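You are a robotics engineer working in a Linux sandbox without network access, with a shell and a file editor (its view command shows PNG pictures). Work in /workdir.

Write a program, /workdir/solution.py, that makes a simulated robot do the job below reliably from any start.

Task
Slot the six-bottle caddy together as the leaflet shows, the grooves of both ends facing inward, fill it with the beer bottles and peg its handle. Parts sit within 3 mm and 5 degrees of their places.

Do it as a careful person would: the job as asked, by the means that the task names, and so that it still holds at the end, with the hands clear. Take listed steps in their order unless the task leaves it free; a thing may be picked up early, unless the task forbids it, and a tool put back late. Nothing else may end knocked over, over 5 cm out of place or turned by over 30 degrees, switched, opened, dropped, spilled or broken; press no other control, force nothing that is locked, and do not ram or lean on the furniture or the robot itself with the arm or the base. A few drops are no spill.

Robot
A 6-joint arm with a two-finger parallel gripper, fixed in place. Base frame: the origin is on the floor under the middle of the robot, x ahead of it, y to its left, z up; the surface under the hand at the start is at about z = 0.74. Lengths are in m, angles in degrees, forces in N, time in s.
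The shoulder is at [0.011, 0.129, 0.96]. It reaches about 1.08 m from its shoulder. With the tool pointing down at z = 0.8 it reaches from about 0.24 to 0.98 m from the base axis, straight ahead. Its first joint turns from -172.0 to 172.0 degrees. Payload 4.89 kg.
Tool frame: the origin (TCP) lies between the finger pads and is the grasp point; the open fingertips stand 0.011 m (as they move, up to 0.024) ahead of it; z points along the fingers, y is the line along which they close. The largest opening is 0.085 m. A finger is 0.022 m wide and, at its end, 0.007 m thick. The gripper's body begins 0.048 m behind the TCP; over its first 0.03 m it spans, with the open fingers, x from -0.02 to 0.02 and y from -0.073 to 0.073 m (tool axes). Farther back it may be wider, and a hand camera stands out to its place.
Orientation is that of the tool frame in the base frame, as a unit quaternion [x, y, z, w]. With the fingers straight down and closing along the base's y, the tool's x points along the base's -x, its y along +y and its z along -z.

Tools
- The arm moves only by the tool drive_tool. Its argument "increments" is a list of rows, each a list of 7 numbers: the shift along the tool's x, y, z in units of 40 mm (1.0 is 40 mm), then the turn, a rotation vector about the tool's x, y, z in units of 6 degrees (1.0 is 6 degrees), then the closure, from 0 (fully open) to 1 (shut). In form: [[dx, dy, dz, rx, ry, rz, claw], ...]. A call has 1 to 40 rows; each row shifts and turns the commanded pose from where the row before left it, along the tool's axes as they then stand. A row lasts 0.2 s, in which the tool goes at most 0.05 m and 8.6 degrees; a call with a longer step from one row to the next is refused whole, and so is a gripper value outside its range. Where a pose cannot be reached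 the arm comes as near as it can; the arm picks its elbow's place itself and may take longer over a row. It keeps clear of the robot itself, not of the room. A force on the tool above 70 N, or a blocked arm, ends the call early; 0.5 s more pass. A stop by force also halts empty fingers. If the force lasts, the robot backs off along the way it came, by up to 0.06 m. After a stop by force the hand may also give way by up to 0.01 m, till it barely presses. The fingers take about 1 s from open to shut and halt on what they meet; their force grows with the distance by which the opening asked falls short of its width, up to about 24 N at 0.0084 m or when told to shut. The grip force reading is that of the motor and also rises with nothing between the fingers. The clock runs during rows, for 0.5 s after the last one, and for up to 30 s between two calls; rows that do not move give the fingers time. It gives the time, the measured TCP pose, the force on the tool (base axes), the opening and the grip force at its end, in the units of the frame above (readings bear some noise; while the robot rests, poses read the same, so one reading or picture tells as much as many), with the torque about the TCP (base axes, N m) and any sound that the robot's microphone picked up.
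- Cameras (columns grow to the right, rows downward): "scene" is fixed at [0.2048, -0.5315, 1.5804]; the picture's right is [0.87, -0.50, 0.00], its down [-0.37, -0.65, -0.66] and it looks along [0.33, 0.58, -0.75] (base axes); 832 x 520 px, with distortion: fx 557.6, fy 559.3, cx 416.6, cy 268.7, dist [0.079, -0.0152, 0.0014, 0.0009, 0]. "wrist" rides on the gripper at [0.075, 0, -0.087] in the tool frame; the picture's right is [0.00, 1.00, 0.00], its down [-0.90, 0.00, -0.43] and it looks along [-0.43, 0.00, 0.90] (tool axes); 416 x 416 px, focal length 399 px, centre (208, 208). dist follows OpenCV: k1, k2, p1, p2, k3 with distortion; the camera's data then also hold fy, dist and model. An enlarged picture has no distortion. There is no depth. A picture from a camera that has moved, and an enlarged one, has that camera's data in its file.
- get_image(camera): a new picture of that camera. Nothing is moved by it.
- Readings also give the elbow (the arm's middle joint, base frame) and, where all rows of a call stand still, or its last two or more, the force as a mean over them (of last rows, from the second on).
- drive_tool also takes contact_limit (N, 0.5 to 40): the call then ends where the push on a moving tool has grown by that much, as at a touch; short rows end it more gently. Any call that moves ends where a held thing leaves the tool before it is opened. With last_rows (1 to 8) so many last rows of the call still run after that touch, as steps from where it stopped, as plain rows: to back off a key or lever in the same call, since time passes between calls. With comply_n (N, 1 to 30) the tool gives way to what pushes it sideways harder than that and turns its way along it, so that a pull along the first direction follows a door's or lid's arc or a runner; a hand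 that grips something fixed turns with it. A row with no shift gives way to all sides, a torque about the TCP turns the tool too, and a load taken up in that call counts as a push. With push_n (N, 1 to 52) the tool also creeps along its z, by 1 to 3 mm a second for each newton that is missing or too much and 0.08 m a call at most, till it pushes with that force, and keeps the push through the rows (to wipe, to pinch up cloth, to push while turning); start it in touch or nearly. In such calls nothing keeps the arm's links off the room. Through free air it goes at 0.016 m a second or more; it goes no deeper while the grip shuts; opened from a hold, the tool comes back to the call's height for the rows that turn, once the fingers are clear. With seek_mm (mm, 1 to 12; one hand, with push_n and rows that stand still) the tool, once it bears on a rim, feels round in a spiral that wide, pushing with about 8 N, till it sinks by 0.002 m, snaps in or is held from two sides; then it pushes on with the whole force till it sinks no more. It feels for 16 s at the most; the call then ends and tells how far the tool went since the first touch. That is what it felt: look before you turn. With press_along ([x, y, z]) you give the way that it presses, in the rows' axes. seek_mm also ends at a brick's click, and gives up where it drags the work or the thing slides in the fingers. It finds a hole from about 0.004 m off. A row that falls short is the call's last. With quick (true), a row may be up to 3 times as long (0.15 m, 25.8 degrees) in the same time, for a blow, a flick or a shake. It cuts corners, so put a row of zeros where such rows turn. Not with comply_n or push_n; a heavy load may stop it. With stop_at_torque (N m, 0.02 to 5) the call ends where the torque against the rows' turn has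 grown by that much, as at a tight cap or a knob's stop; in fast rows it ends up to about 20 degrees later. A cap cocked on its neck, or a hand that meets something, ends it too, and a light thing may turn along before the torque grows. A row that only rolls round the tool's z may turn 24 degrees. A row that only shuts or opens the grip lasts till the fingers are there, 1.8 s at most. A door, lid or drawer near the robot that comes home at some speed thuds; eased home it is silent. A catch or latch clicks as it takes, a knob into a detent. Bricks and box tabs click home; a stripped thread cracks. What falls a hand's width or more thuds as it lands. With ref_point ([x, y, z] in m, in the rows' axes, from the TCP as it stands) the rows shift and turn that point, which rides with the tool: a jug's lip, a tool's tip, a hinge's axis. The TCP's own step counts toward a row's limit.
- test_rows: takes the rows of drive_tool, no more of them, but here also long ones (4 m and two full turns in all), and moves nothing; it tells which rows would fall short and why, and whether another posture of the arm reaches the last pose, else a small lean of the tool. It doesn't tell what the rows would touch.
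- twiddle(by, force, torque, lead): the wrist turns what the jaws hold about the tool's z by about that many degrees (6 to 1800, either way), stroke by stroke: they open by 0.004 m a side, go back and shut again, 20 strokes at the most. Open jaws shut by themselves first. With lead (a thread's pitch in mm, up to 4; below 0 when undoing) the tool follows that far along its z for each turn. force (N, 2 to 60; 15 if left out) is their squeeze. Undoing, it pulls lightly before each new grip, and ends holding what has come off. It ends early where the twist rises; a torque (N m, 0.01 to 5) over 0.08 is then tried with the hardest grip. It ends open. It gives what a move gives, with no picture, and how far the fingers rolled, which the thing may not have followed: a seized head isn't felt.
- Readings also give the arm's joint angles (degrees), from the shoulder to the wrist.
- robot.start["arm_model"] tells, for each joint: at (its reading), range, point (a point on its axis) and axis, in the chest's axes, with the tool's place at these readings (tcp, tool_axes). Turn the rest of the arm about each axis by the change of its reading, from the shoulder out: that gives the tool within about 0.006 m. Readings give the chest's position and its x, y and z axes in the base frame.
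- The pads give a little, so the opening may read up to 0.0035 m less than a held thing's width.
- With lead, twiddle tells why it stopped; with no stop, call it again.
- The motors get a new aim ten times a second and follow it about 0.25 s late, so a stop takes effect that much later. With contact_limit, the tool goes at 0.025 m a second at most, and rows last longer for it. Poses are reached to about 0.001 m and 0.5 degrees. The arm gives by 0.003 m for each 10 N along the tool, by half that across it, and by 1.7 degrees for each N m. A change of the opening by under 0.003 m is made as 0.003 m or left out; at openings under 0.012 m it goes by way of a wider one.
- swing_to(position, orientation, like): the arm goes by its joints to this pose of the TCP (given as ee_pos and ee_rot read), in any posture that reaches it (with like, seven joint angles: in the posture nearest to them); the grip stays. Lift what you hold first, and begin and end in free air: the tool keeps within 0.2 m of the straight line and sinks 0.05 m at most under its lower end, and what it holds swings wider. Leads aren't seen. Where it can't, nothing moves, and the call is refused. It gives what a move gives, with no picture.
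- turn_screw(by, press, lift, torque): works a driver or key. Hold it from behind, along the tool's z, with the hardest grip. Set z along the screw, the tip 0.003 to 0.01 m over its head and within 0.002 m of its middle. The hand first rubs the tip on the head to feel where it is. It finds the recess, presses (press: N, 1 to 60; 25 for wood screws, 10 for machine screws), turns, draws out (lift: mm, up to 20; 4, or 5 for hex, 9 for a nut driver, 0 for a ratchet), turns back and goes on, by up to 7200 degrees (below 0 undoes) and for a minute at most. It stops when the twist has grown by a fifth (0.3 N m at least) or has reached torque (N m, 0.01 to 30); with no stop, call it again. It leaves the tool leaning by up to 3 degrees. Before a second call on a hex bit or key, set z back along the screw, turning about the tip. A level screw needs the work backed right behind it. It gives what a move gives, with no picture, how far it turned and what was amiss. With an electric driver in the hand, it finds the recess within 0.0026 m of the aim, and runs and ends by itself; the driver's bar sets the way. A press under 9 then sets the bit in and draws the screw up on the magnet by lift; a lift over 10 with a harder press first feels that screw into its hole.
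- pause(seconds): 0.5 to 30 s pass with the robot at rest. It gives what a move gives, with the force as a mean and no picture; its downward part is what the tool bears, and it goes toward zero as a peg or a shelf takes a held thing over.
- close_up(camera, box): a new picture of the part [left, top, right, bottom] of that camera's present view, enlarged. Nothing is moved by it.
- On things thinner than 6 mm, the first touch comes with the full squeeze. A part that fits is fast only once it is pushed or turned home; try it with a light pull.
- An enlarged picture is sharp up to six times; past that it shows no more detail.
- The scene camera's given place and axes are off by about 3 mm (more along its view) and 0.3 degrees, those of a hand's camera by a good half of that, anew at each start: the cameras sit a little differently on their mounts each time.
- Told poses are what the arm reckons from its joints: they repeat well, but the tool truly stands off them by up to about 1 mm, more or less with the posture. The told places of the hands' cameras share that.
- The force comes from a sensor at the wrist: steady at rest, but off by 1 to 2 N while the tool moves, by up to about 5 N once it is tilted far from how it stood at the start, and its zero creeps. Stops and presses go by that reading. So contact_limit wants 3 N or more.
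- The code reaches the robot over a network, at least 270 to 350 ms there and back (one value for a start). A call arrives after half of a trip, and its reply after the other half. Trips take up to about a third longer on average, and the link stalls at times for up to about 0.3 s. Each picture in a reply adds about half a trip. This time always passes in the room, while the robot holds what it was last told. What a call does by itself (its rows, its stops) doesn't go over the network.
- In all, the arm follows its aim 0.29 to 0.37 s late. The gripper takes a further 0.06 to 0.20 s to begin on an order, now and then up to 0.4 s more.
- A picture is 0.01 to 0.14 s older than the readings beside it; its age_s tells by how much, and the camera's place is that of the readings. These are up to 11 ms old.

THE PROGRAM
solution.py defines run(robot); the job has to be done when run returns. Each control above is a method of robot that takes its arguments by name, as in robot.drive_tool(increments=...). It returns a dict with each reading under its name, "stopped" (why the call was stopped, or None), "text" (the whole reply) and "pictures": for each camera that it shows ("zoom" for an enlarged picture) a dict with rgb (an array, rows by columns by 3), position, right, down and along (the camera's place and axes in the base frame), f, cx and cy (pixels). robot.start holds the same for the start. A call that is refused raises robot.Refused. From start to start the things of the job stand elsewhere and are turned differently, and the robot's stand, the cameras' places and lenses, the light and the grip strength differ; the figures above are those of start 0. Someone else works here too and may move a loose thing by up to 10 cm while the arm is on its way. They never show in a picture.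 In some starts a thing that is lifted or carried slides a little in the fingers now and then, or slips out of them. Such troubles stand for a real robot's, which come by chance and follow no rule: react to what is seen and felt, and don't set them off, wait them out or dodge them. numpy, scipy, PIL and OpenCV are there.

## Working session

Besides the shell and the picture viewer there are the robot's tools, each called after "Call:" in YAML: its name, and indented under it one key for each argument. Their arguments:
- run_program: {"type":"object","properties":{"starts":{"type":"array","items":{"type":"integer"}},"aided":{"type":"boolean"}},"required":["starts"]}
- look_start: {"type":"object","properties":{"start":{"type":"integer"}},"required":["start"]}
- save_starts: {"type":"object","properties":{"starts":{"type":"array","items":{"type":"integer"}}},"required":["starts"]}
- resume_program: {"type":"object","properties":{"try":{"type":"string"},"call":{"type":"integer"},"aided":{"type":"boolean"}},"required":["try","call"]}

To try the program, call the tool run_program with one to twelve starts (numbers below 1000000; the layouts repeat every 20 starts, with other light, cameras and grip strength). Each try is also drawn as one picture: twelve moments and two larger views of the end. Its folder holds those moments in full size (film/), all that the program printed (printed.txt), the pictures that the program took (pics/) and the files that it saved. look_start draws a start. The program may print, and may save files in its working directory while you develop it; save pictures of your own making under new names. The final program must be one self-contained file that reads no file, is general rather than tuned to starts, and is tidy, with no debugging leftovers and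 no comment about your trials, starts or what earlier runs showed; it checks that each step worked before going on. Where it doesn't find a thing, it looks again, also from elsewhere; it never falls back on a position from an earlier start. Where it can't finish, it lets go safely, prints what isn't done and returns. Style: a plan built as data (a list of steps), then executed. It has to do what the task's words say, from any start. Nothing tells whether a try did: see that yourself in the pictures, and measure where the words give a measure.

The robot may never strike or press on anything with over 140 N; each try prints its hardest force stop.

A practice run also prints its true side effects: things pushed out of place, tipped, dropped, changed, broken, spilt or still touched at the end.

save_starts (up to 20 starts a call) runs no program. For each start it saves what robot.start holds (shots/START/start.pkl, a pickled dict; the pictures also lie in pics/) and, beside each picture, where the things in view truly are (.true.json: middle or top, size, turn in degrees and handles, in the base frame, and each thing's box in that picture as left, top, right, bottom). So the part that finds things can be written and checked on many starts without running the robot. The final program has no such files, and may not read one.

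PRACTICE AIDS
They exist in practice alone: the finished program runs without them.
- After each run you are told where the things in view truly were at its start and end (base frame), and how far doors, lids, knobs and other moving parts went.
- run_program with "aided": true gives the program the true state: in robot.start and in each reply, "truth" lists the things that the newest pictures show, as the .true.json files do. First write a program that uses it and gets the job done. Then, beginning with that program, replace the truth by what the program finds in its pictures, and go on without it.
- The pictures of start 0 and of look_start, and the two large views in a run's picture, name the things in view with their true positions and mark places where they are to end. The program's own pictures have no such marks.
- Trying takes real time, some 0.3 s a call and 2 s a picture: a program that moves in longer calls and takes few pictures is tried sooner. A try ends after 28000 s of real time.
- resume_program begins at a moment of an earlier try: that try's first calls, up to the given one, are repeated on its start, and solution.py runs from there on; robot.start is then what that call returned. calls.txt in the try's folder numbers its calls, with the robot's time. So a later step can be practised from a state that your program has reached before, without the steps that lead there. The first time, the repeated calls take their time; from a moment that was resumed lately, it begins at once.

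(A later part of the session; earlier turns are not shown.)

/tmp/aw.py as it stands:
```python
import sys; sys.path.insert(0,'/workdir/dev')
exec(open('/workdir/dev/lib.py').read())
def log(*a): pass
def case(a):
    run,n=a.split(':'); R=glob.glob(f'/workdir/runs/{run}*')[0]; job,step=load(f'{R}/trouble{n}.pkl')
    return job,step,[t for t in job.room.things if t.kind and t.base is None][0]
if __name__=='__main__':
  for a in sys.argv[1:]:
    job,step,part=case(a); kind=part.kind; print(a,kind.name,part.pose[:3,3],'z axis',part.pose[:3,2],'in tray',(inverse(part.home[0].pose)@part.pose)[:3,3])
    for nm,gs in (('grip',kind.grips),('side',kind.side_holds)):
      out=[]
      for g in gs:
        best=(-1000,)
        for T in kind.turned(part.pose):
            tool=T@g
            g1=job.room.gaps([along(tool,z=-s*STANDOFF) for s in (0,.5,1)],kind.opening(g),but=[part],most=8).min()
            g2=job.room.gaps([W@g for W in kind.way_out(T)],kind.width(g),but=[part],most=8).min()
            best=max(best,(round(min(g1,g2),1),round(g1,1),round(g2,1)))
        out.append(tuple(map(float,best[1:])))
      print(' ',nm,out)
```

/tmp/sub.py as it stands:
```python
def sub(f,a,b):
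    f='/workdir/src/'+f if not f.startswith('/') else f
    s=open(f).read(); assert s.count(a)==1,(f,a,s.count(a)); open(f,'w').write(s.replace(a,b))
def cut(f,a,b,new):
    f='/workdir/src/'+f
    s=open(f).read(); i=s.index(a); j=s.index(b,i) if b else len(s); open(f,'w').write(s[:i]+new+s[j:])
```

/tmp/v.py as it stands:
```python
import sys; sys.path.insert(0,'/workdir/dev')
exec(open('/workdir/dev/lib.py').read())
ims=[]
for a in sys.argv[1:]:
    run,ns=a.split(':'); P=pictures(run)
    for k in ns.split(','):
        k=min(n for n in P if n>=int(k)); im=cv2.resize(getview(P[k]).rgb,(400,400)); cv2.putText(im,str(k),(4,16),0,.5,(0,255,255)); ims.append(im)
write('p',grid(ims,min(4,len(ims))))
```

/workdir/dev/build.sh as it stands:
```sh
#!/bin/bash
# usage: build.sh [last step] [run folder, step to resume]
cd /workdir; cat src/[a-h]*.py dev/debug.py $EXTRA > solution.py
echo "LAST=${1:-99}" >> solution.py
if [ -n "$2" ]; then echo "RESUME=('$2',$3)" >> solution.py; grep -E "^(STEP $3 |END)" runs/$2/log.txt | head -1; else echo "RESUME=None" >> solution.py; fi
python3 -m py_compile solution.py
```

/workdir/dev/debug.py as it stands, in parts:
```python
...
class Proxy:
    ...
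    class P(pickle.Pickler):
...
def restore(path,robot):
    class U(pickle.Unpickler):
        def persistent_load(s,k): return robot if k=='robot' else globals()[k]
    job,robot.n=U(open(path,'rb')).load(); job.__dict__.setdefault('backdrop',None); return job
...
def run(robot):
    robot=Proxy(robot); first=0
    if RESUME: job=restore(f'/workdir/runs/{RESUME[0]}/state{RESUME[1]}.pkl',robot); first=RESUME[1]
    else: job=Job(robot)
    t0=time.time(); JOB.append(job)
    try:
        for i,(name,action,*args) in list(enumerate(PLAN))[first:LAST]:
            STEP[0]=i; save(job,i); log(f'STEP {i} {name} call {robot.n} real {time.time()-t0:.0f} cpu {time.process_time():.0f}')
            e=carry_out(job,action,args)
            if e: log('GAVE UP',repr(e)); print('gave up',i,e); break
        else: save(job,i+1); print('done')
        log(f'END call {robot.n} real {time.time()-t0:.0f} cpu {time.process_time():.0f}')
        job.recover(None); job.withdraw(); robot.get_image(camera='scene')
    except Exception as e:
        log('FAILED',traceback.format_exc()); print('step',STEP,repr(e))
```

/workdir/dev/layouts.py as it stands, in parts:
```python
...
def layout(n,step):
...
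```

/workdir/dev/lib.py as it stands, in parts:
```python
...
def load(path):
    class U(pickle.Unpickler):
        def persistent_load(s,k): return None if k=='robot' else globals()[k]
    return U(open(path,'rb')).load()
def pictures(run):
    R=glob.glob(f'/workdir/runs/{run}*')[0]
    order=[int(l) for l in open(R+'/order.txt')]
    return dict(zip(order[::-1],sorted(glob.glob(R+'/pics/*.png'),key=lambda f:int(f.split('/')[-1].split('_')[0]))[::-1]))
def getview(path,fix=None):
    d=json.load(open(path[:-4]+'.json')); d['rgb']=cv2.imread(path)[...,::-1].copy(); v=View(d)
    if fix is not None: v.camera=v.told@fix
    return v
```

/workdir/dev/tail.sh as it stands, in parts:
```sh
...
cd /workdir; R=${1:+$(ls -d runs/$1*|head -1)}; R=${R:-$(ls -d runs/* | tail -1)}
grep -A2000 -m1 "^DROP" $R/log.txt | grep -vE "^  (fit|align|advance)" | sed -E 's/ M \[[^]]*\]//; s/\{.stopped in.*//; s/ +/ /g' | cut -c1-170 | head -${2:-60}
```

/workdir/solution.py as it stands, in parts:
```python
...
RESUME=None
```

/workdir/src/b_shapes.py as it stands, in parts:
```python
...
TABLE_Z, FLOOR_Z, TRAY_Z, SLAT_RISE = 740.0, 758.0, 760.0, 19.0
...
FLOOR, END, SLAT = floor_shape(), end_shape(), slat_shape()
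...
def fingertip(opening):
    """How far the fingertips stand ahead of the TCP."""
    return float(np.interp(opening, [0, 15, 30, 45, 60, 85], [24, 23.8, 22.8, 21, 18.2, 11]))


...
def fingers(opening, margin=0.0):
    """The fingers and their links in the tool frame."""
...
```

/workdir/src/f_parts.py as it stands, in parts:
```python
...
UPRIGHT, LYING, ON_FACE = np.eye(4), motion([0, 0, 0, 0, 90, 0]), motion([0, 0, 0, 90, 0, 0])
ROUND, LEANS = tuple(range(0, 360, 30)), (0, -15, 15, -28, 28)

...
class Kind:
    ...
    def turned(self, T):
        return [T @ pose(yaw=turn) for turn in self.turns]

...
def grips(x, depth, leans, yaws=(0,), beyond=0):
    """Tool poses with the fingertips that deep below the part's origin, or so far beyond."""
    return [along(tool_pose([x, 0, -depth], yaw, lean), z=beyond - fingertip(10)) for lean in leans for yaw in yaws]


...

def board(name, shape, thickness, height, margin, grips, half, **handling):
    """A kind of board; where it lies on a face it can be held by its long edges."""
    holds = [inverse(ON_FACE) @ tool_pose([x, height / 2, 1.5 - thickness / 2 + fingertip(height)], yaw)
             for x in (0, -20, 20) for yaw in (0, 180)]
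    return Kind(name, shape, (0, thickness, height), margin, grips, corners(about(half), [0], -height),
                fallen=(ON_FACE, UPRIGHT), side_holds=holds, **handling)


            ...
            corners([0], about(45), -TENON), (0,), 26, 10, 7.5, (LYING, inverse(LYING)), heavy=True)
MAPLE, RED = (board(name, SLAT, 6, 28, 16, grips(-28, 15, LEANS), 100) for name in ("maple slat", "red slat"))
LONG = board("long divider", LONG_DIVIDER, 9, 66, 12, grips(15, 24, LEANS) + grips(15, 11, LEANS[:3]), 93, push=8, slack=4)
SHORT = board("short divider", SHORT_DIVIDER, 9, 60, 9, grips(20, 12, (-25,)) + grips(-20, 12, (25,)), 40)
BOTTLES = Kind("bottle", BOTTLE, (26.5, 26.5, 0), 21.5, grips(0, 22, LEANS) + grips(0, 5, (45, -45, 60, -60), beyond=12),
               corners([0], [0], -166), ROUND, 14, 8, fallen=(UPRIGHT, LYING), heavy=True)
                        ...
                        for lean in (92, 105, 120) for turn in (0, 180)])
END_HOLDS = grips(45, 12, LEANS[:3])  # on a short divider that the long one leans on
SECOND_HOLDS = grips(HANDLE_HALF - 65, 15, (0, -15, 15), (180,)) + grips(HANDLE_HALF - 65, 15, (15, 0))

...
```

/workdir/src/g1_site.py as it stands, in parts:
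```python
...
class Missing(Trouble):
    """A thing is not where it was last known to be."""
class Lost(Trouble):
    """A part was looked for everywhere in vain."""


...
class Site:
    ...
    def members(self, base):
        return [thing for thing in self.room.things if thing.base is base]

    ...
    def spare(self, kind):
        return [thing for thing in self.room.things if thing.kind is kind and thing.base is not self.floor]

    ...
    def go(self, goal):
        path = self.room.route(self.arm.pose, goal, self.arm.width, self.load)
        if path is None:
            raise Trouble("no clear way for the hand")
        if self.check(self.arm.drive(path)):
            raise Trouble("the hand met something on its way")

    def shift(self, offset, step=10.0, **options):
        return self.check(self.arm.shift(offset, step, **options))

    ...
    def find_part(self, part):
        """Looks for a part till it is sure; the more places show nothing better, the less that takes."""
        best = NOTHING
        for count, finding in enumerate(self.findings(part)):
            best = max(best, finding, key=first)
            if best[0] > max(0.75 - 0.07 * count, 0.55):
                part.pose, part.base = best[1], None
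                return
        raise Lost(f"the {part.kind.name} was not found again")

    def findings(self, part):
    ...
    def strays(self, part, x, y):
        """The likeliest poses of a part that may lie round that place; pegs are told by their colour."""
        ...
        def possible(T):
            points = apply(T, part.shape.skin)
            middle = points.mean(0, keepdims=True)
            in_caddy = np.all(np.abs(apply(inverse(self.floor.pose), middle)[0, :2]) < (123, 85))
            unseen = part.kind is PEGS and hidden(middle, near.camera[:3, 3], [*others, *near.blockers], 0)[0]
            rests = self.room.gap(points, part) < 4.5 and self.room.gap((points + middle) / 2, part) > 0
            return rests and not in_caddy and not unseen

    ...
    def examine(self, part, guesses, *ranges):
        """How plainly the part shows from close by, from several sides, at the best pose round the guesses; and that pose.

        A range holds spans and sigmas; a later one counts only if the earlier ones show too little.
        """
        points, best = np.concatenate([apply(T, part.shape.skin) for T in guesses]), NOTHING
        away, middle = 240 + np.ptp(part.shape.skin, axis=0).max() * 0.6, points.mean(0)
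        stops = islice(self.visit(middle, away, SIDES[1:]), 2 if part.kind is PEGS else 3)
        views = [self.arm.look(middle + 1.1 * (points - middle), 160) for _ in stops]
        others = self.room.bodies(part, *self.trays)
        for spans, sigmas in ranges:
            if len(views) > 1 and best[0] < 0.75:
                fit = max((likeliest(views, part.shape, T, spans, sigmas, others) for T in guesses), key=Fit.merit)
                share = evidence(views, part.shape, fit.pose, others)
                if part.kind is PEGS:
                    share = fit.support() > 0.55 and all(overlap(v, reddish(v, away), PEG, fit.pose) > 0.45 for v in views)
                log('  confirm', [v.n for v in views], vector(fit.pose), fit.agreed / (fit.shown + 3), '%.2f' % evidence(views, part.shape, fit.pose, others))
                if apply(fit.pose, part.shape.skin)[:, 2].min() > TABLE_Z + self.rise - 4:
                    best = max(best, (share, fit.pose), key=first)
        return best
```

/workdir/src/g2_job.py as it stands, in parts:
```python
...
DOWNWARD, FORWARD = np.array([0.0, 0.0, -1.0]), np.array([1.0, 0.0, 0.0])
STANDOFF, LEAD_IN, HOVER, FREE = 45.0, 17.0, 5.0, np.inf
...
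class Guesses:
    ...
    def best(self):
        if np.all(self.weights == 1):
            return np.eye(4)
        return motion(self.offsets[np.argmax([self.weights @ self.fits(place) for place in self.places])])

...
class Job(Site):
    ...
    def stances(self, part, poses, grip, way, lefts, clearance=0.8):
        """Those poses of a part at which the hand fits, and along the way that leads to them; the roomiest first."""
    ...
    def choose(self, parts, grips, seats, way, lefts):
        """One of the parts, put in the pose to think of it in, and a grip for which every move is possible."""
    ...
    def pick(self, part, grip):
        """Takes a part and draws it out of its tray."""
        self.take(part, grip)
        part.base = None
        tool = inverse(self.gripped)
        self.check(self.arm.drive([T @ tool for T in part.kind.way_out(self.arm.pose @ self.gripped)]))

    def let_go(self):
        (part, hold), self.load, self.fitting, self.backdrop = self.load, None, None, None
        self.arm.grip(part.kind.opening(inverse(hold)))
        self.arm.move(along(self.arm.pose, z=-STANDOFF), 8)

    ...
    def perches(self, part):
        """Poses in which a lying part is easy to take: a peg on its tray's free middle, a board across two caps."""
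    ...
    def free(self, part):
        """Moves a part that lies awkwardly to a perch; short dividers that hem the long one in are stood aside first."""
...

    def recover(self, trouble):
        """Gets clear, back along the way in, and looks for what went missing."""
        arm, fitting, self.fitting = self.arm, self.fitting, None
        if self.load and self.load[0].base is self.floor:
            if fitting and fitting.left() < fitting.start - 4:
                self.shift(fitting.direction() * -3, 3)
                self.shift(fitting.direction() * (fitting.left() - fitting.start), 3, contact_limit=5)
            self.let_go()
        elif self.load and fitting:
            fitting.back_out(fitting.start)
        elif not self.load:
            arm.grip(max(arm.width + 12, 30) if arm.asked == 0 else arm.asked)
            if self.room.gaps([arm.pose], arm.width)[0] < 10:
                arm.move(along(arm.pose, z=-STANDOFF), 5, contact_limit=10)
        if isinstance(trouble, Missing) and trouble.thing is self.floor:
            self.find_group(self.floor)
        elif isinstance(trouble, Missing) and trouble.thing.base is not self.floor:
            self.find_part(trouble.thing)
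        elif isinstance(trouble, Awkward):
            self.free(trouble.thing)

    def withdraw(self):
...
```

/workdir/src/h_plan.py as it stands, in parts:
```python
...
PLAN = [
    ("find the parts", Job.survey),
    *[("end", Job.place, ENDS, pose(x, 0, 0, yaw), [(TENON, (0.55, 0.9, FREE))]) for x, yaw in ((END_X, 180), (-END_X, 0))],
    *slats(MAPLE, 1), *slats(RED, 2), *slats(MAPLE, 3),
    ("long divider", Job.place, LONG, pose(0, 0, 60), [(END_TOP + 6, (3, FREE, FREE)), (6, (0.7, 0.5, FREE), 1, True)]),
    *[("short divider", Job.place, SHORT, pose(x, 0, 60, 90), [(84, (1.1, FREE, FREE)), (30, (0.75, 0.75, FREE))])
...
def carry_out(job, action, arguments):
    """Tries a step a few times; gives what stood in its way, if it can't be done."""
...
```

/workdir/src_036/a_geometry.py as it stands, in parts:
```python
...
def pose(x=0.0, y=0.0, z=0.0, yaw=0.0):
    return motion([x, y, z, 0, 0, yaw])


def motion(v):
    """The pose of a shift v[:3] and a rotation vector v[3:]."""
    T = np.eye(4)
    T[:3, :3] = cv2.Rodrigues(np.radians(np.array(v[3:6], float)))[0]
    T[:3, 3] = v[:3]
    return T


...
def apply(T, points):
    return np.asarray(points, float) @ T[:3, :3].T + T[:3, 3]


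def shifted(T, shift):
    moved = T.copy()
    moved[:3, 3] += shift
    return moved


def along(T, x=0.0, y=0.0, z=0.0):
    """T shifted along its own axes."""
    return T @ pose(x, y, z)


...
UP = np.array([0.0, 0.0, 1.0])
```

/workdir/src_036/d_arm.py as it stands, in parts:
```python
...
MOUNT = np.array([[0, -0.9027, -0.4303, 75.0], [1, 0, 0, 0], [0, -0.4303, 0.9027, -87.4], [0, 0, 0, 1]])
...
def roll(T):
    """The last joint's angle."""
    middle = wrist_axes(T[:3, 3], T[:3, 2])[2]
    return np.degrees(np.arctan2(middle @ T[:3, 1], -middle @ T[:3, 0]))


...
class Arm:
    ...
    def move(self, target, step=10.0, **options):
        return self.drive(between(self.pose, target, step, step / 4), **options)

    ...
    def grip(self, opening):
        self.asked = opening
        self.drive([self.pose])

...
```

```bash
cd /workdir; export OMP_NUM_THREADS=1; cat > /tmp/pl.py <<'E'
exec(open('/workdir/dev/layouts.py').read())
def cands(job,kind):
    (_, thickness, height), caps = kind.widths, [b.pose[:3,3] for b in job.spare(BOTTLES)]
    length=np.ptp(kind.shape.skin[:,0])
    pairs = [pose(*(a + b) / 2, np.degrees(np.arctan2(*(b - a)[1::-1]))+t) for a, b in product(caps, caps) if 60 < np.linalg.norm(b - a) < min(length-20,130) for t in ((0,) if kind.shape is SLAT else (0,-15,15))]
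    return [along(pair, 28 * (kind.shape is SLAT), -height / 2, thickness / 2) @ ON_FACE for pair in pairs]
for n in range(int(sys.argv[1]),20,2):
    out=[]
    for s in (7,8,9,10,11):
        job=layout(n,s); kind,seat,gates=PLAN[s][2:]; part=job.spare(kind)[0]
        seats=[job.floor.pose@T for T in kind.turned(seat)]; P=cands(job,kind) if s in (8,9,11) else []
        out.append(''.join('-' if not job.stances(part,seats,g,DOWNWARD,(0,gates[0][0]+LEAD_IN),-1) else str(min(9,len(job.stances(part,P,g,DOWNWARD,(0,kind.lift),2)))) for g in kind.grips))
    print(n,*out,flush=True)
E
python3 /tmp/pl.py 0 > /tmp/p0 & python3 /tmp/pl.py 1 > /tmp/p1; wait; sort -n /tmp/p0 /tmp/p1
```

```text
0 0000- 4124- 8----8-- 00 24
1 0000- 3032- 6----7-- 00 04
2 0000- 3023- 7----7-- 00 13
3 0000- 3022- 7----5-- 00 03
4 0000- 3032- 4----6-- 00 03
5 0000- 1022- 3----2-- 00 11
6 0000- 4123- 9----9-- 00 24
7 0000- 4123- 9----9-- 00 24
8 0000- 1022- 6----6-- 00 04
9 0000- 4032- 6----6-- 00 03
10 0000- 3022- 7----7-- 00 04
11 0000- 0022- 3----3-- 00 12
12 0000- 1022- 3----3-- 00 11
13 0000- 4123- 9----9-- 00 24
14 0000- 3023- 7----7-- 00 14
15 0000- 1022- 6----6-- 00 14
16 0000- 3122- 7----7-- 00 14
17 0000- 4223- 9----9-- 00 34
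18 0000- 1012- 5----5-- 00 12
19 0000- 3023- 7----7-- 00 14
```

```bash
cd /workdir; export OMP_NUM_THREADS=1; cp -r src src_045; cat /tmp/sub.py; python3 - <<'E'
exec(open('/tmp/sub.py').read())
E
for r in 045_start110 045_start114 045_start116 045_start118; do echo == $r; grep -A3000 -m1 "^DROP" runs/$r/log.txt | grep -E "^(TROUBLE|DROP)|confirm|strays|choose" | sed -E 's/array//g; s/ +/ /g' | cut -c1-150 | head -14; done
```

```text
def sub(f,a,b):
    f='/workdir/src/'+f if not f.startswith('/') else f
    s=open(f).read(); assert s.count(a)==1,(f,a,s.count(a)); open(f,'w').write(s.replace(a,b))
def cut(f,a,b,new):
    f='/workdir/src/'+f
    s=open(f).read(); i=s.index(a); j=s.index(b,i) if b else len(s); open(f,'w').write(s[:i]+new+s[j:])
== 045_start110
DROP 9 [ 9.18 -6.76 168.03]
TROUBLE 253 Missing('the long divider slipped out of the fingers')
 confirm [261, 263, 265] [585.34 435.24 809.34 30.25 30.99 85.64] [0.79 0.8 0.73] 0.45
 strays [267, 268] (([649., 476., 764.]), 0.48) (([678., 403., 826.]), 0.47) (([649., 410., 764.]), 0.44) (([702., 443., 764.]), 0.32)
 confirm [270, 272, 274] [648.54 474.73 764.34 0.11 127.23 127.23] [0.69 0.57 0.6 ] 0.35
 confirm [270, 272, 274] [647.73 410.23 759.44 83.83 0.61 -0.37] [0.67 0.71 0.66] 0.34
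 strays [276, 277] (([648., 476., 764.]), 0.49) (([648., 409., 764.]), 0.45) (([678., 466., 826.]), 0.44) (([671., 403., 826.]), 0.42)
 confirm [279, 281, 283] [648.5 474.89 764.45 0.08 127.24 127.24] [0.68 0.55 0.59] 0.35
 confirm [279, 281, 283] [647.59 410.36 759.42 84.3 0.76 -0.71] [0.65 0.72 0.63] 0.37
 strays [285, 286] (([678., 583., 826.]), 0.43) (([657., 615., 806.]), 0.39) (([653., 590., 826.]), 0.34) (([683., 591., 826.]), 0.34)
 strays [288, 289] (([729., 409., 764.]), 0.45) (([726., 475., 764.]), 0.45) (([725., 439., 764.]), 0.44) (([701., 511., 764.]), 0.38)
 strays [291, 292] (([513., 529., 826.]), 0.38) (([511., 480., 826.]), 0.38) (([514., 546., 826.]), 0.31) (([512., 415., 744.]), 0.05)
 strays [294, 295] (([510., 450., 826.]), 0.45) (([515., 386., 826.]), 0.37) (([512., 404., 826.]), 0.37) (([561., 289., 826.]), 0.06)
 strays [297, 298] (([718., 443., 764.]), 0.35) (([720., 409., 764.]), 0.34) (([720., 343., 764.]), 0.31) (([718., 410., 764.]), 0.29)
== 045_start114
DROP 9 [ 0.82 -2.22 126.57]
TROUBLE 274 Missing('the long divider slipped out of the fingers')
 confirm [282, 284, 286] [524.37 456.2 822.42 10.76 5.89 88.12] [0.9 0.93 0.94] 0.92
 choose [524.37 456.2 822.42] grip [0] roll -58
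DROP 9 [-6.24 14.19 70.73]
TROUBLE 297 Missing('the long divider slipped out of the fingers')
 confirm [305, 307, 309] [507.19 470.41 814.27 -4.67 -3.5 88.64] [0.82 0.82 0.77] 0.12
 strays [311, 312] (([677., 471., 827.]), 0.51) (([640., 440., 827.]), 0.5) (([648., 472., 827.]), 0.48) (([651., 439., 827.]), 0.47)
 confirm [314, 316, 318] [681.26 471.61 826.83 0. 0. -1.41] [0.4 0.3 0.37] 0.16
 confirm [314, 316, 318] [681.45 472.5 837.59 3.43 6.36 0.29] [0.64 0.31 0.64] 0.19
 confirm [320, 322, 324] [644.45 443.82 826.77 0. 0. -1.41] [0.58 0.18 0.57] 0.23
 confirm [320, 322, 324] [643.25 440.39 835.88 3.1 -7.92 -3.41] [0.66 0.28 0.6 ] 0.22
 strays [326, 327] (([652., 408., 827.]), 0.5) (([652., 439., 827.]), 0.48) (([640., 439., 827.]), 0.47) (([663., 407., 827.]), 0.45)
 confirm [329, 331, 333] [656.2 409.57 826.76 0. 0. -1.4 ] [0.6 0.19 0.6 ] 0.26
== 045_start116
DROP 9 [ -6.86 -7.21 137.31]
TROUBLE 276 Missing('the long divider slipped out of the fingers')
 confirm [284, 286, 288] [571.34 497.84 805.71 38.66 35.7 77.49] [0.87 0.81 0.81] 0.94
TROUBLE 288 Awkward('no way to bring the long divider to its place')
 choose [561.9 432.35 811.76] grip [0] roll 122
TROUBLE 298 Missing('the fingers met something at the short divider')
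 confirm [307, 309, 311] [565.58 432.38 811.4 -3.95 -2.27 83.76] [0.95 0.66 0.69] 0.26
 strays [313, 314] (([655., 398., 765.]), 0.61) (([665., 491., 765.]), 0.53) (([661., 458., 765.]), 0.51) (([660., 432., 765.]), 0.5)
 confirm [316, 318, 320] [655. 394.82 764.62 89.91 -4.69 -4.69] [0.67 0.41 0.68] 0.10
 confirm [316, 318, 320] [655.03 397.18 759.98 87.47 -4.55 -4.79] [0.68 0.55 0.68] 0.13
 confirm [322, 324, 326] [665.23 490.15 764.7 6.3 124.3 124.3 ] [0.51 0.65 0.61] 0.13
 confirm [322, 324, 326] [659. 430.11 756.97 94.02 -4.98 -4.55] [0.67 0.67 0.71] 0.14
 strays [328, 329] (([663., 430., 765.]), 0.43) (([660., 499., 765.]), 0.41) (([666., 558., 765.]), 0.41) (([664., 423., 821.]), 0.35)
 strays [331, 332] (([517., 463., 765.]), 0.48) (([628., 497., 821.]), 0.48) (([628., 395., 821.]), 0.44) (([624., 496., 821.]), 0.31)
== 045_start118
DROP 9 [ 4.14 -0.1 196.55]
TROUBLE 272 Missing('the long divider slipped out of the fingers')
 confirm [280, 282, 284] [551. 395.92 818.97 -0.24 -0.26 88.84] [0.93 0.94 0.96] 0.94
 choose [551. 395.92 818.97] grip [0] roll -61
 choose [596.79 468.86 811.57] grip [0] roll -47
DROP 10 [ -5.54 8.75 195.87]
TROUBLE 332 Missing('the short divider slipped out of the fingers')
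 confirm [341, 343, 345] [589.03 455.02 815.86 -13.09 2.52 87.94] [0.91 0.86 0.34] 0.71
 strays [347, 348] (([689., 457., 765.]), 0.52) (([687., 397., 765.]), 0.5) (([687., 363., 765.]), 0.48) (([688., 423., 765.]), 0.47)
 confirm [350, 352, 354] [690.24 454.43 764.17 1.32 126.68 126.68] [0.7 0.38 0.8 ] 0.32
 confirm [350, 352, 354] [688.91 455.7 760.27 1.28 121.98 131.13] [0.79 0.8 0.77] 0.42
 choose [589.03 455.02 815.86] grip [0] roll -40
TROUBLE 360 Missing('the fingers missed the short divider')
 confirm [369, 371, 373] [589.91 480.37 812.96 -12.77 1.83 87.97] [0.85 0.87 0.37] 0.68
```

```bash
cd /workdir; export OMP_NUM_THREADS=1; python3 /tmp/v.py 045_start110:261,263,265,255 045_start114:305,307,309,299 045_start116:299,307,309,311 045_start118:341,343,345,361
```

```text
(no output)
```

View /workdir/view/p.png

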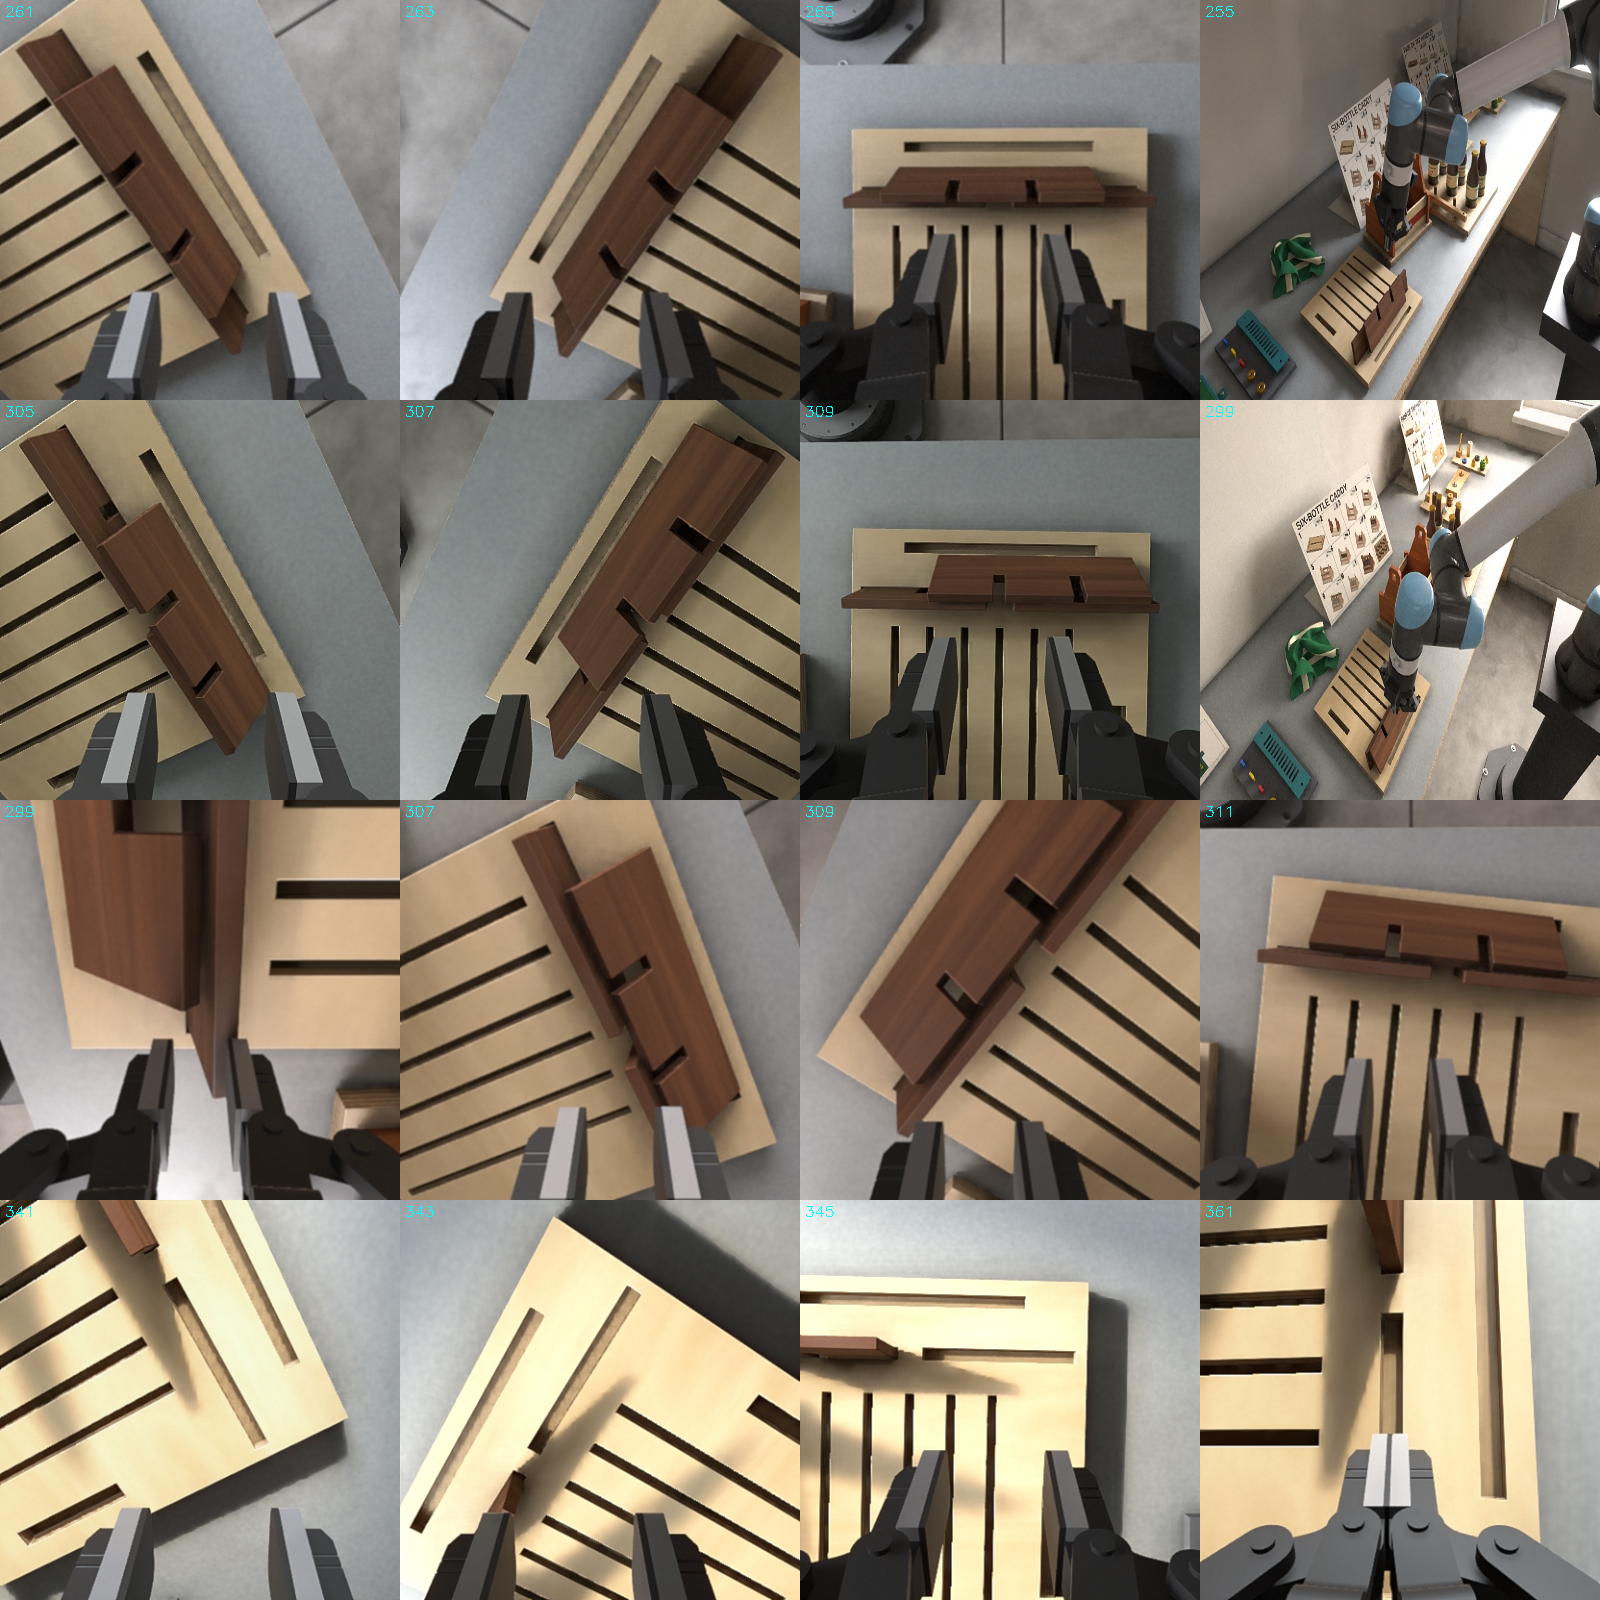

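```bash
cd /workdir; export OMP_NUM_THREADS=1; python3 - <<'E'
exec(open('/tmp/sub.py').read())
sub('f_parts.py','grips(-28, 15, LEANS), 100)','grips(-28, 15, LEANS[:4]), 100)')
sub('f_parts.py','grips(15, 24, LEANS) + grips(15, 11, LEANS[:3]), 93','grips(15, 24, (0,)) + grips(15, 11, (0,)), 93')
sub('f_parts.py','END_HOLDS = grips(45, 12, LEANS[:3])  # on a short divider that the long one leans on\n','')
sub('g1_site.py','''    """A part was looked for everywhere in vain."""''','''    """A part can't be found or taken, whatever is tried."""''')
sub('g1_site.py','''                part.pose, part.base = best[1], None
                return
        raise Lost(f"the {part.kind.name} was not found again")
''','''                part.pose, part.base = best[1], None
                return True
        return False
''')
sub('g1_site.py','''"""Looks for a part till it is sure; the more places show nothing better, the less that takes."""''','''"""Whether a part is found again; the more places show nothing better, the less it takes to be sure."""''')
sub('g1_site.py','''                if apply(fit.pose, part.shape.skin)[:, 2].min() > TABLE_Z + self.rise - 4:
''','''                belied = np.any(fit.agreed < 0.5 * fit.shown - 3)
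                if not belied and apply(fit.pose, part.shape.skin)[:, 2].min() > TABLE_Z + self.rise - 4:
''')
cut('g2_job.py','        pairs = [pose(*(a + b) / 2','    def recover','''        span, turns = (130, (0,)) if kind.shape is SLAT else (110, (0, -15, 15))
        pairs = [pose(*(a + b) / 2, np.degrees(np.arctan2(*(b - a)[1::-1])) + turn)
                 for a, b, turn in product(caps, caps, turns) if 60 < np.linalg.norm(b - a) < span]
        poses = [along(pair, 28 * (kind.shape is SLAT), -height / 2, thickness / 2) @ ON_FACE for pair in pairs]
        return [T for grip in kind.grips for T in self.stances(part, poses, grip, DOWNWARD, (0, kind.lift), 2)]

    def perch(self, part):
        """Moves a part that lies awkwardly to a perch; tells whether a side hold on it was possible."""
        kind, rests = part.kind, self.perches(part) if part.kind.side_holds and part.pose[2, 2] < 0.3 else ()
        try:
            self.pick(*self.choose([part], kind.side_holds, rests, DOWNWARD, (0, LEAD_IN)))
        except Awkward:
            return False
        hold = self.load[1]
        for rest in self.stances(part, rests, inverse(hold), DOWNWARD, (0, LEAD_IN), -6)[:1]:
            self.go(shifted(rest, UP * LEAD_IN) @ inverse(hold))
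        self.shift(DOWNWARD * (LEAD_IN + 1), 2, contact_limit=4)
        self.let_go()
        return True

    def make_room(self, part):
        """Stands the short dividers aside, on which the long one may have fallen, and looks for it again.

        They are pushed askew and hard to see then, so wide fingers take them by their outer ends.
        """
        arm, (tray, _) = self.arm, part.home
        shorts = [thing for thing in self.members(tray) if thing.kind is SHORT and part.kind is LONG]
        for short in shorts:
            holds = grips(np.sign(short.home[1][1, 3]) * 47, 12, (0,), (0, 180))
            tool = min((tray.pose @ short.home[1] @ hold for hold in holds), key=lambda T: abs(roll(T)))
            arm.grip(36)
            self.go(along(tool, z=-STANDOFF))
            if not arm.move(tool, 5, contact_limit=4):
                arm.grip(0)
            if abs(arm.width - SHORT.widths[1]) < 3.5:
                self.load, short.base = (short, inverse(tool) @ tray.pose @ short.home[1]), None
                self.shift(UP * 20, 4)
                self.shift(tray.pose[:3, 0] * 105)
                self.shift(DOWNWARD * 20, 2, contact_limit=4)
                self.let_go()
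            else:
                self.recover(None)
        if all(short.base for short in shorts):
            raise Lost(f"the {part.kind.name} can't be found or taken")
        if not self.find_part(part):
            self.make_room(part)

''')
sub('g2_job.py','''            self.find_part(trouble.thing)
        elif isinstance(trouble, Awkward):
            self.free(trouble.thing)
''','''            if not self.find_part(trouble.thing):
                self.make_room(trouble.thing)
        elif isinstance(trouble, Awkward) and not self.perch(trouble.thing):
            self.make_room(trouble.thing)
''')
E
grep -n "STEP 9\|STEP 8\|STEP 11" runs/045_start{109,110,111,114,116}/log.txt; grep -n "side_holds" src/*.py
```

```text
runs/045_start109/log.txt:245:STEP 8 maple slat call 224 real 547 cpu 61
runs/045_start109/log.txt:271:STEP 9 long divider call 251 real 596 cpu 63
runs/045_start109/log.txt:428:STEP 11 short divider call 386 real 880 cpu 95
runs/045_start110/log.txt:237:STEP 8 maple slat call 217 real 565 cpu 61
runs/045_start110/log.txt:263:STEP 9 long divider call 241 real 613 cpu 63
runs/045_start111/log.txt:272:STEP 8 maple slat call 245 real 619 cpu 73
runs/045_start114/log.txt:255:STEP 8 maple slat call 238 real 580 cpu 59
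runs/045_start114/log.txt:281:STEP 9 long divider call 265 real 635 cpu 61
runs/045_start116/log.txt:263:STEP 8 maple slat call 240 real 594 cpu 71
runs/045_start116/log.txt:290:STEP 9 long divider call 264 real 649 cpu 74
src/f_parts.py:22:    side_holds: list = ()    # grips for shifting it where it lies awkwardly
src/f_parts.py:73:                fallen=(ON_FACE, UPRIGHT), side_holds=holds, **handling)
src/f_parts.py:88:            side_holds=[along(tool_pose([5, 0, -22], 0, lean), x=-11, z=-fingertip(10)) @ pose(yaw=turn)
src/g2_job.py:393:        kind, rests = part.kind, self.perches(part) if part.kind.side_holds and part.pose[2, 2] < 0.3 else ()
src/g2_job.py:395:            self.pick(*self.choose([part], kind.side_holds, rests, DOWNWARD, (0, LEAD_IN)))
```

```bash
cd /workdir; python3 - <<'E'
exec(open('/tmp/sub.py').read())
sub('/workdir/dev/debug.py','''    if RESUME: job=restore(f'/workdir/runs/{RESUME[0]}/state{RESUME[1]}.pkl',robot); first=RESUME[1]
''','''    pending=[]
    if RESUME and RESUME[1]>30:
        job=restore(f'/workdir/runs/{RESUME[0]}/trouble{RESUME[1]}.pkl',robot); first,robot.n=robot.n,RESUME[1]
        pending=[Missing('resumed',[t for t in job.room.things if t.kind and t.base is None][0])]
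    elif RESUME: job=restore(f'/workdir/runs/{RESUME[0]}/state{RESUME[1]}.pkl',robot); first=RESUME[1]
''')
sub('/workdir/dev/debug.py','''            e=carry_out(job,action,args)
''','''            def act(*a):
                if pending: raise pending.pop()
                return action(*a)
            e=carry_out(job,act,args)
''')
E
dev/build.sh 12 045_start110 253
```

```text
END call 363 real 993 cpu 159
```

Call:
resume_program:
  try: "045_start110"
  call: 253
  aided: true

```text
start 110: the program ran to its end; ended at 1414 s after 260 calls; force stops 0; side effects: none; picture: runs/046_start110/film.png
truly, at the start (base frame, m): caddy floor middle [0.75, 0.134, 0.749], turned -98.0 degrees; caddy end middle [0.732, 0.558, 0.854], turned -90.0 degrees; handle peg middle [0.609, -0.091, 0.766], turned 89.0 degrees; caddy end middle [0.716, -0.297, 0.854], turned 89.0 degrees; handle peg middle [0.709, -0.093, 0.766], turned 89.0 degrees; maple slat middle [0.714, 0.474, 0.765], turned 0.0 degrees; maple slat middle [0.714, 0.372, 0.765], turned 0.0 degrees; red slat middle [0.714, 0.508, 0.765], turned 0.0 degrees; red slat middle [0.714, 0.406, 0.765], turned 0.0 degrees; maple slat middle [0.714, 0.338, 0.765], turned 0.0 degrees; maple slat middle [0.714, 0.44, 0.765], turned 0.0 degrees; long divider middle [0.535, 0.44, 0.784], turned -90.0 degrees; short divider middle [0.579, 0.513, 0.781], turned -90.0 degrees; short divider middle [0.579, 0.367, 0.781], turned -90.0 degrees; small beer bottle middle [0.558, -0.151, 0.837], turned -151.0 degrees; small beer bottle middle [0.658, -0.152, 0.837], turned -126.0 degrees
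truly, at the end (base frame, m): caddy floor middle [0.751, 0.134, 0.749], turned -97.0 degrees; caddy end middle [0.738, 0.033, 0.852], turned 83.0 degrees; handle peg middle [0.609, -0.091, 0.766], turned 89.0 degrees; caddy end middle [0.764, 0.236, 0.852], turned -97.0 degrees; handle peg middle [0.709, -0.093, 0.766], turned 89.0 degrees; maple slat middle [0.816, 0.125, 0.772], turned 83.0 degrees; maple slat middle [0.816, 0.126, 0.828], turned 83.0 degrees; red slat middle [0.816, 0.125, 0.8], turned 83.0 degrees; red slat middle [0.686, 0.142, 0.8], turned 83.0 degrees; maple slat middle [0.686, 0.143, 0.828], turned 83.0 degrees; maple slat middle [0.686, 0.144, 0.772], turned -97.0 degrees; long divider middle [0.503, 0.435, 0.758], turned -90.0 degrees; short divider middle [0.682, 0.512, 0.79], turned -90.0 degrees; short divider middle [0.681, 0.367, 0.79], turned -90.0 degrees; small beer bottle middle [0.558, -0.151, 0.837], turned -151.0 degrees; small beer bottle middle [0.658, -0.152, 0.837], turned -126.0 degrees
9 253 resumed
gave up 9 the long divider can't be found or taken
```

```bash
cd /workdir; grep -vE "^  (fit|align|advance)" runs/046_start110/log.txt | sed -E 's/ M \[[^]]*\]//; s/\{.stopped in.*//; s/array//g; s/ +/ /g' | cut -c1-150 | awk '/w36|w35/{f=1} f' | head -36; N=$(grep -m1 -E "w3[56]" runs/046_start110/log.txt | sed -E 's/ *d([0-9]+).*/\1/'); python3 /tmp/v.py 046_start110:$((N+18)),$((N+20)),$((N+26)),$((N+28))
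```

```text
 d393 t1011 r1 [ 659.4 433.8 1030.6] F [-2.2 0.8 -1.8] w36.1 
 d394 t1017 r25 [577.3 321.6 866.6] F [-1.3 -0.3 -0.9] w36.1 
 d395 t1020 r10 [576.9 320.3 821.2] F [-1.7 -0.6 -0.9] w36.1 {'contact_limit': 4} 
 d396 t1021 r1 [577.4 320.2 821.2] F [ 0.1 -0.5 -0.8] w9.2 
 d397 t1024 r6 [577.4 320.6 840.8] F [-1.4 -0.5 -1.8] w8.7 
 d398 t1027 r11 [681.5 320.7 840.6] F [-1.8 -0.6 -1.3] w8.7 
 d399 t1029 r10 [681.5 320.7 830.1] F [-1.4 0. -0.5] w8.7 {'contact_limit': 4} stopped in row 8: the force on the tool changed by as much a 
 d400 t1030 r1 [681.4 320.7 830.1] F [-1.4 0.2 -0.6] w17.7 
 d401 t1032 r6 [681.8 320. 874.6] F [-1.5 -0.2 -1.4] w17.7 
 d402 t1034 r1 [681.9 320.2 874.7] F [-1.2 0.1 -1. ] w35.7 
 d403 t1040 r23 [578.5 561.3 867.3] F [-1. -0.4 -0.9] w35.7 
 d404 t1042 r10 [578.8 561.3 821.6] F [-1.5 -0.4 -0.1] w35.7 {'contact_limit': 4} 
 d405 t1044 r1 [578.7 561.4 821.8] F [-1.2 -0.5 -0.3] w8.7 
 d406 t1046 r6 [578.5 561.2 841.7] F [-1.3 -0.2 -1.9] w8.7 
 d407 t1050 r11 [682.9 560.6 841.9] F [-2.1 0.1 -1.8] w8.7 
 d408 t1052 r11 [682.6 560.5 830.8] F [-1.8 -0.5 0.1] w8.7 {'contact_limit': 4} stopped in row 9: the force on the tool changed by as much a 
 d409 t1054 r1 [682.6 560.5 830.8] F [-1.6 -0.7 -0.1] w17.7 
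 d410 t1056 r6 [682.9 560.8 876. ] F [-1.2 -0.7 -1. ] w17.7 
 d411 t1062 r28 [ 595.4 440.4 1168.1] F [-0.8 -0.1 -1.1] w17.7 
 d414 t1069 r17 [ 519.6 415.1 1036.8] F [-1.5 -0.4 -0.6] w17.7 
 d416 t1075 r23 [ 520.8 463.5 1036.3] F [-1.1 -0.1 -1.1] w17.7 
 d418 t1080 r16 [ 614.3 439.7 1025.8] F [-1.8 0.8 -2.1] w17.7 
 confirm [415, 417, 419] [528.02 434.75 833.32 -4.47 -7.86 89.69] [0.78 0.77 0.51] 0.13
 d420 t1094 r13 [ 522.4 416.4 1036.6] F [-0.8 0.2 -0.8] w17.7 
 d422 t1100 r23 [ 522.2 463.5 1036.6] F [-1.2 -0.4 -0.7] w17.7 
 d424 t1105 r15 [ 616.3 439.6 1025.4] F [-2.3 0.8 -1.9] w17.7 
 confirm [421, 423, 425] [528.08 457.34 834.87 -5.27 -7.07 89.78] [0.75 0.79 0.5 ] 0.24
 d426 t1119 r13 [ 465.4 439.6 1129.1] F [-0.9 -0.5 -1.5] w17.7 
 strays [427, 428] (([472., 436., 764.]), 0.4) (([471., 500., 764.]), 0.29) (([652., 436., 826.]), 0.28) (([538., 436., 764.]), 0.23)
 d429 t1125 r2 [ 463.2 440.6 1129.5] F [-0.7 -0.7 -1.4] w17.7 
 strays [430, 431] (([472., 436., 764.]), 0.41) (([470., 500., 764.]), 0.26) (([628., 592., 826.]), 0.25) (([536., 439., 764.]), 0.23)
 d432 t1133 r9 [ 606.7 581.1 1128.4] F [-1.5 -0.3 -0.9] w17.7 
 strays [433, 434] (([690., 581., 806.]), 0.4) (([671., 590., 826.]), 0.36) (([613., 614., 806.]), 0.28) (([668., 615., 806.]), 0.2)
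 d435 t1143 r16 [ 323.3 298.1 1129.1] F [-1.3 0.6 -1.4] w17.7 
 strays [436, 437] (([471., 434., 764.]), 0.38) (([465., 434., 764.]), 0.31) (([512., 438., 744.]), 0.29) (([466., 433., 764.]), 0.26)
 d438 t1152 r15 [ 665.9 438.2 1127.5] F [-1.7 -0.2 -1.5] w17.7 
```

View /workdir/view/p.png

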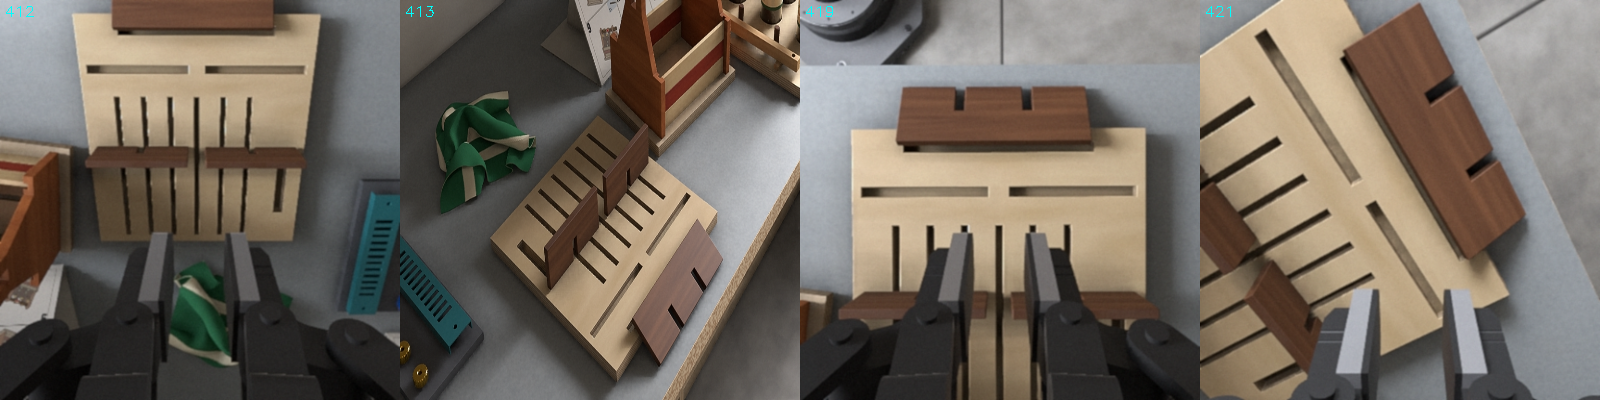

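```bash
cd /workdir; export OMP_NUM_THREADS=1; cat /tmp/st3.py; python3 - <<'E'
exec(open('/tmp/sub.py').read())
sub('f_parts.py','''ROUND, LEANS =''','''OVER_EDGE = motion([0, 0, 0, 70, 0, 0]), motion([0, 0, 0, 110, 0, 0])  # a board between a tray's rim and the table
ROUND, LEANS =''')
sub('f_parts.py','''def board(name, shape, thickness, height, margin, grips, half, **handling):''','''def board(name, shape, thickness, height, margin, grips, half, tilts=(), **handling):''')
sub('f_parts.py','''[x, height / 2, 1.5 - thickness / 2 + fingertip(height)], yaw)
             for x in (0, -20, 20) for yaw in (0, 180)]''','''[x, height / 2, z + fingertip(height)], yaw)
             for z in (1.5 - thickness / 2, 0) for x in (0, -20, 20) for yaw in (0, 180)]''')
sub('f_parts.py','fallen=(ON_FACE, UPRIGHT), side','fallen=(ON_FACE, UPRIGHT, *tilts), side')
sub('f_parts.py','''grips(15, 11, (0,)), 93, push=8, slack=4)''','''grips(15, 11, (0,)), 93, OVER_EDGE,
             push=8, slack=4)''')
sub('g2_job.py','part.pose[2, 2] < 0.3 else ()','part.pose[2, 2] < 0.5 else ()')
E
cat > /tmp/t.py <<'E'
exec(open('/tmp/aw.py').read().split("if __name__")[0])
log=print
job,step,part=case('045_start110:253'); P=pictures('046_start110')
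for t in job.spare(SHORT): t.pose=shifted(t.pose,[105,0,9])
def V(n):
    v=getview(P[n]); v.n=n
    if 'scene' in P[n] or v.told[2,3]>1400: v.camera=job.arm.scene_fix@v.told
    else: v.camera=v.told@job.arm.hand_fix; v.blockers=[(fingers(18,2.0),v.told@inverse(MOUNT))]
    return v
job.arm.look=lambda *a:V(427); job.arm.look_from_afar=lambda *a:V(428)
t=time.time(); r=job.strays(part,535,440); print(time.time()-t,[(T[:3,3],T[:3,2]) for T in r])
part.pose=r[0]
print([len(job.stances(part,part.kind.turned(part.pose),h,DOWNWARD,(0,16))) for h in part.kind.side_holds])
print(job.choose([part],part.kind.side_holds,job.perches(part),DOWNWARD,(0,LEAD_IN))[1])
E
python3 /tmp/t.py
```

```text
# offline strays: run:trouble:near,far,x,y
exec(open('/tmp/aw.py').read().split("if __name__")[0])
from truth import records
import re
def log(*a): print(*a)
def mk(job,path,opening):
    v=getview(path,job.arm.hand_fix); v.blockers=[(fingers(opening,2.0),v.told@inverse(MOUNT))]; return v
for a in sys.argv[1:]:
    run,n,k=a.split(':'); job,step,part=case(run+':'+n); P=pictures(run); R=glob.glob(f'/workdir/runs/{run}*')[0]
    L=open(R+'/log.txt').read().split('TROUBLE '+n)[1]; prs=re.findall(r'strays \[(\d+), (\d+)\]',L)
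    part.pose=part.home[0].pose@part.home[1]
    print(a,{(t['centre'][0],t['centre'][1],t['centre'][2],t.get('yaw'),t.get('tilt')) for m,_,tr in records(run) if int(n)+4<m<=int(prs[0][1]) for t in tr if t['name'].endswith(part.kind.name) and t.get('tilt',0)>3})
    for a_,b_ in prs[:int(k)]:
        near=mk(job,P[int(a_)],30); far=getview(P[int(b_)]); far.camera=job.arm.scene_fix@far.told; far.blockers=robot_bodies(near.told@inverse(MOUNT),30); near.n,far.n=a_,b_
        job.arm.look=lambda:near; job.arm.look_from_afar=lambda p:far
        ray=unit(near.camera[:3,2]-.15*near.camera[:3,1]); x,y,_=near.camera[:3,3]+500*ray
        t=time.time(); r=job.strays(part,x,y); print('   %.0fs'%(time.time()-t),[apply(T,(part.shape.skin.min(0)+part.shape.skin.max(0))/2).round() for T in r])
  strays [427, 428] (array([472., 436., 764.]), 0.41) (array([509., 503., 767.]), 0.37) (array([510., 437., 767.]), 0.28) (array([472., 500., 764.]), 0.27)
5.9759345054626465 []Traceback (most recent call last):
  File "/tmp/t.py", line 12, in <module>
    part.pose=r[0]
              ~^^^
IndexError: list index out of range
```

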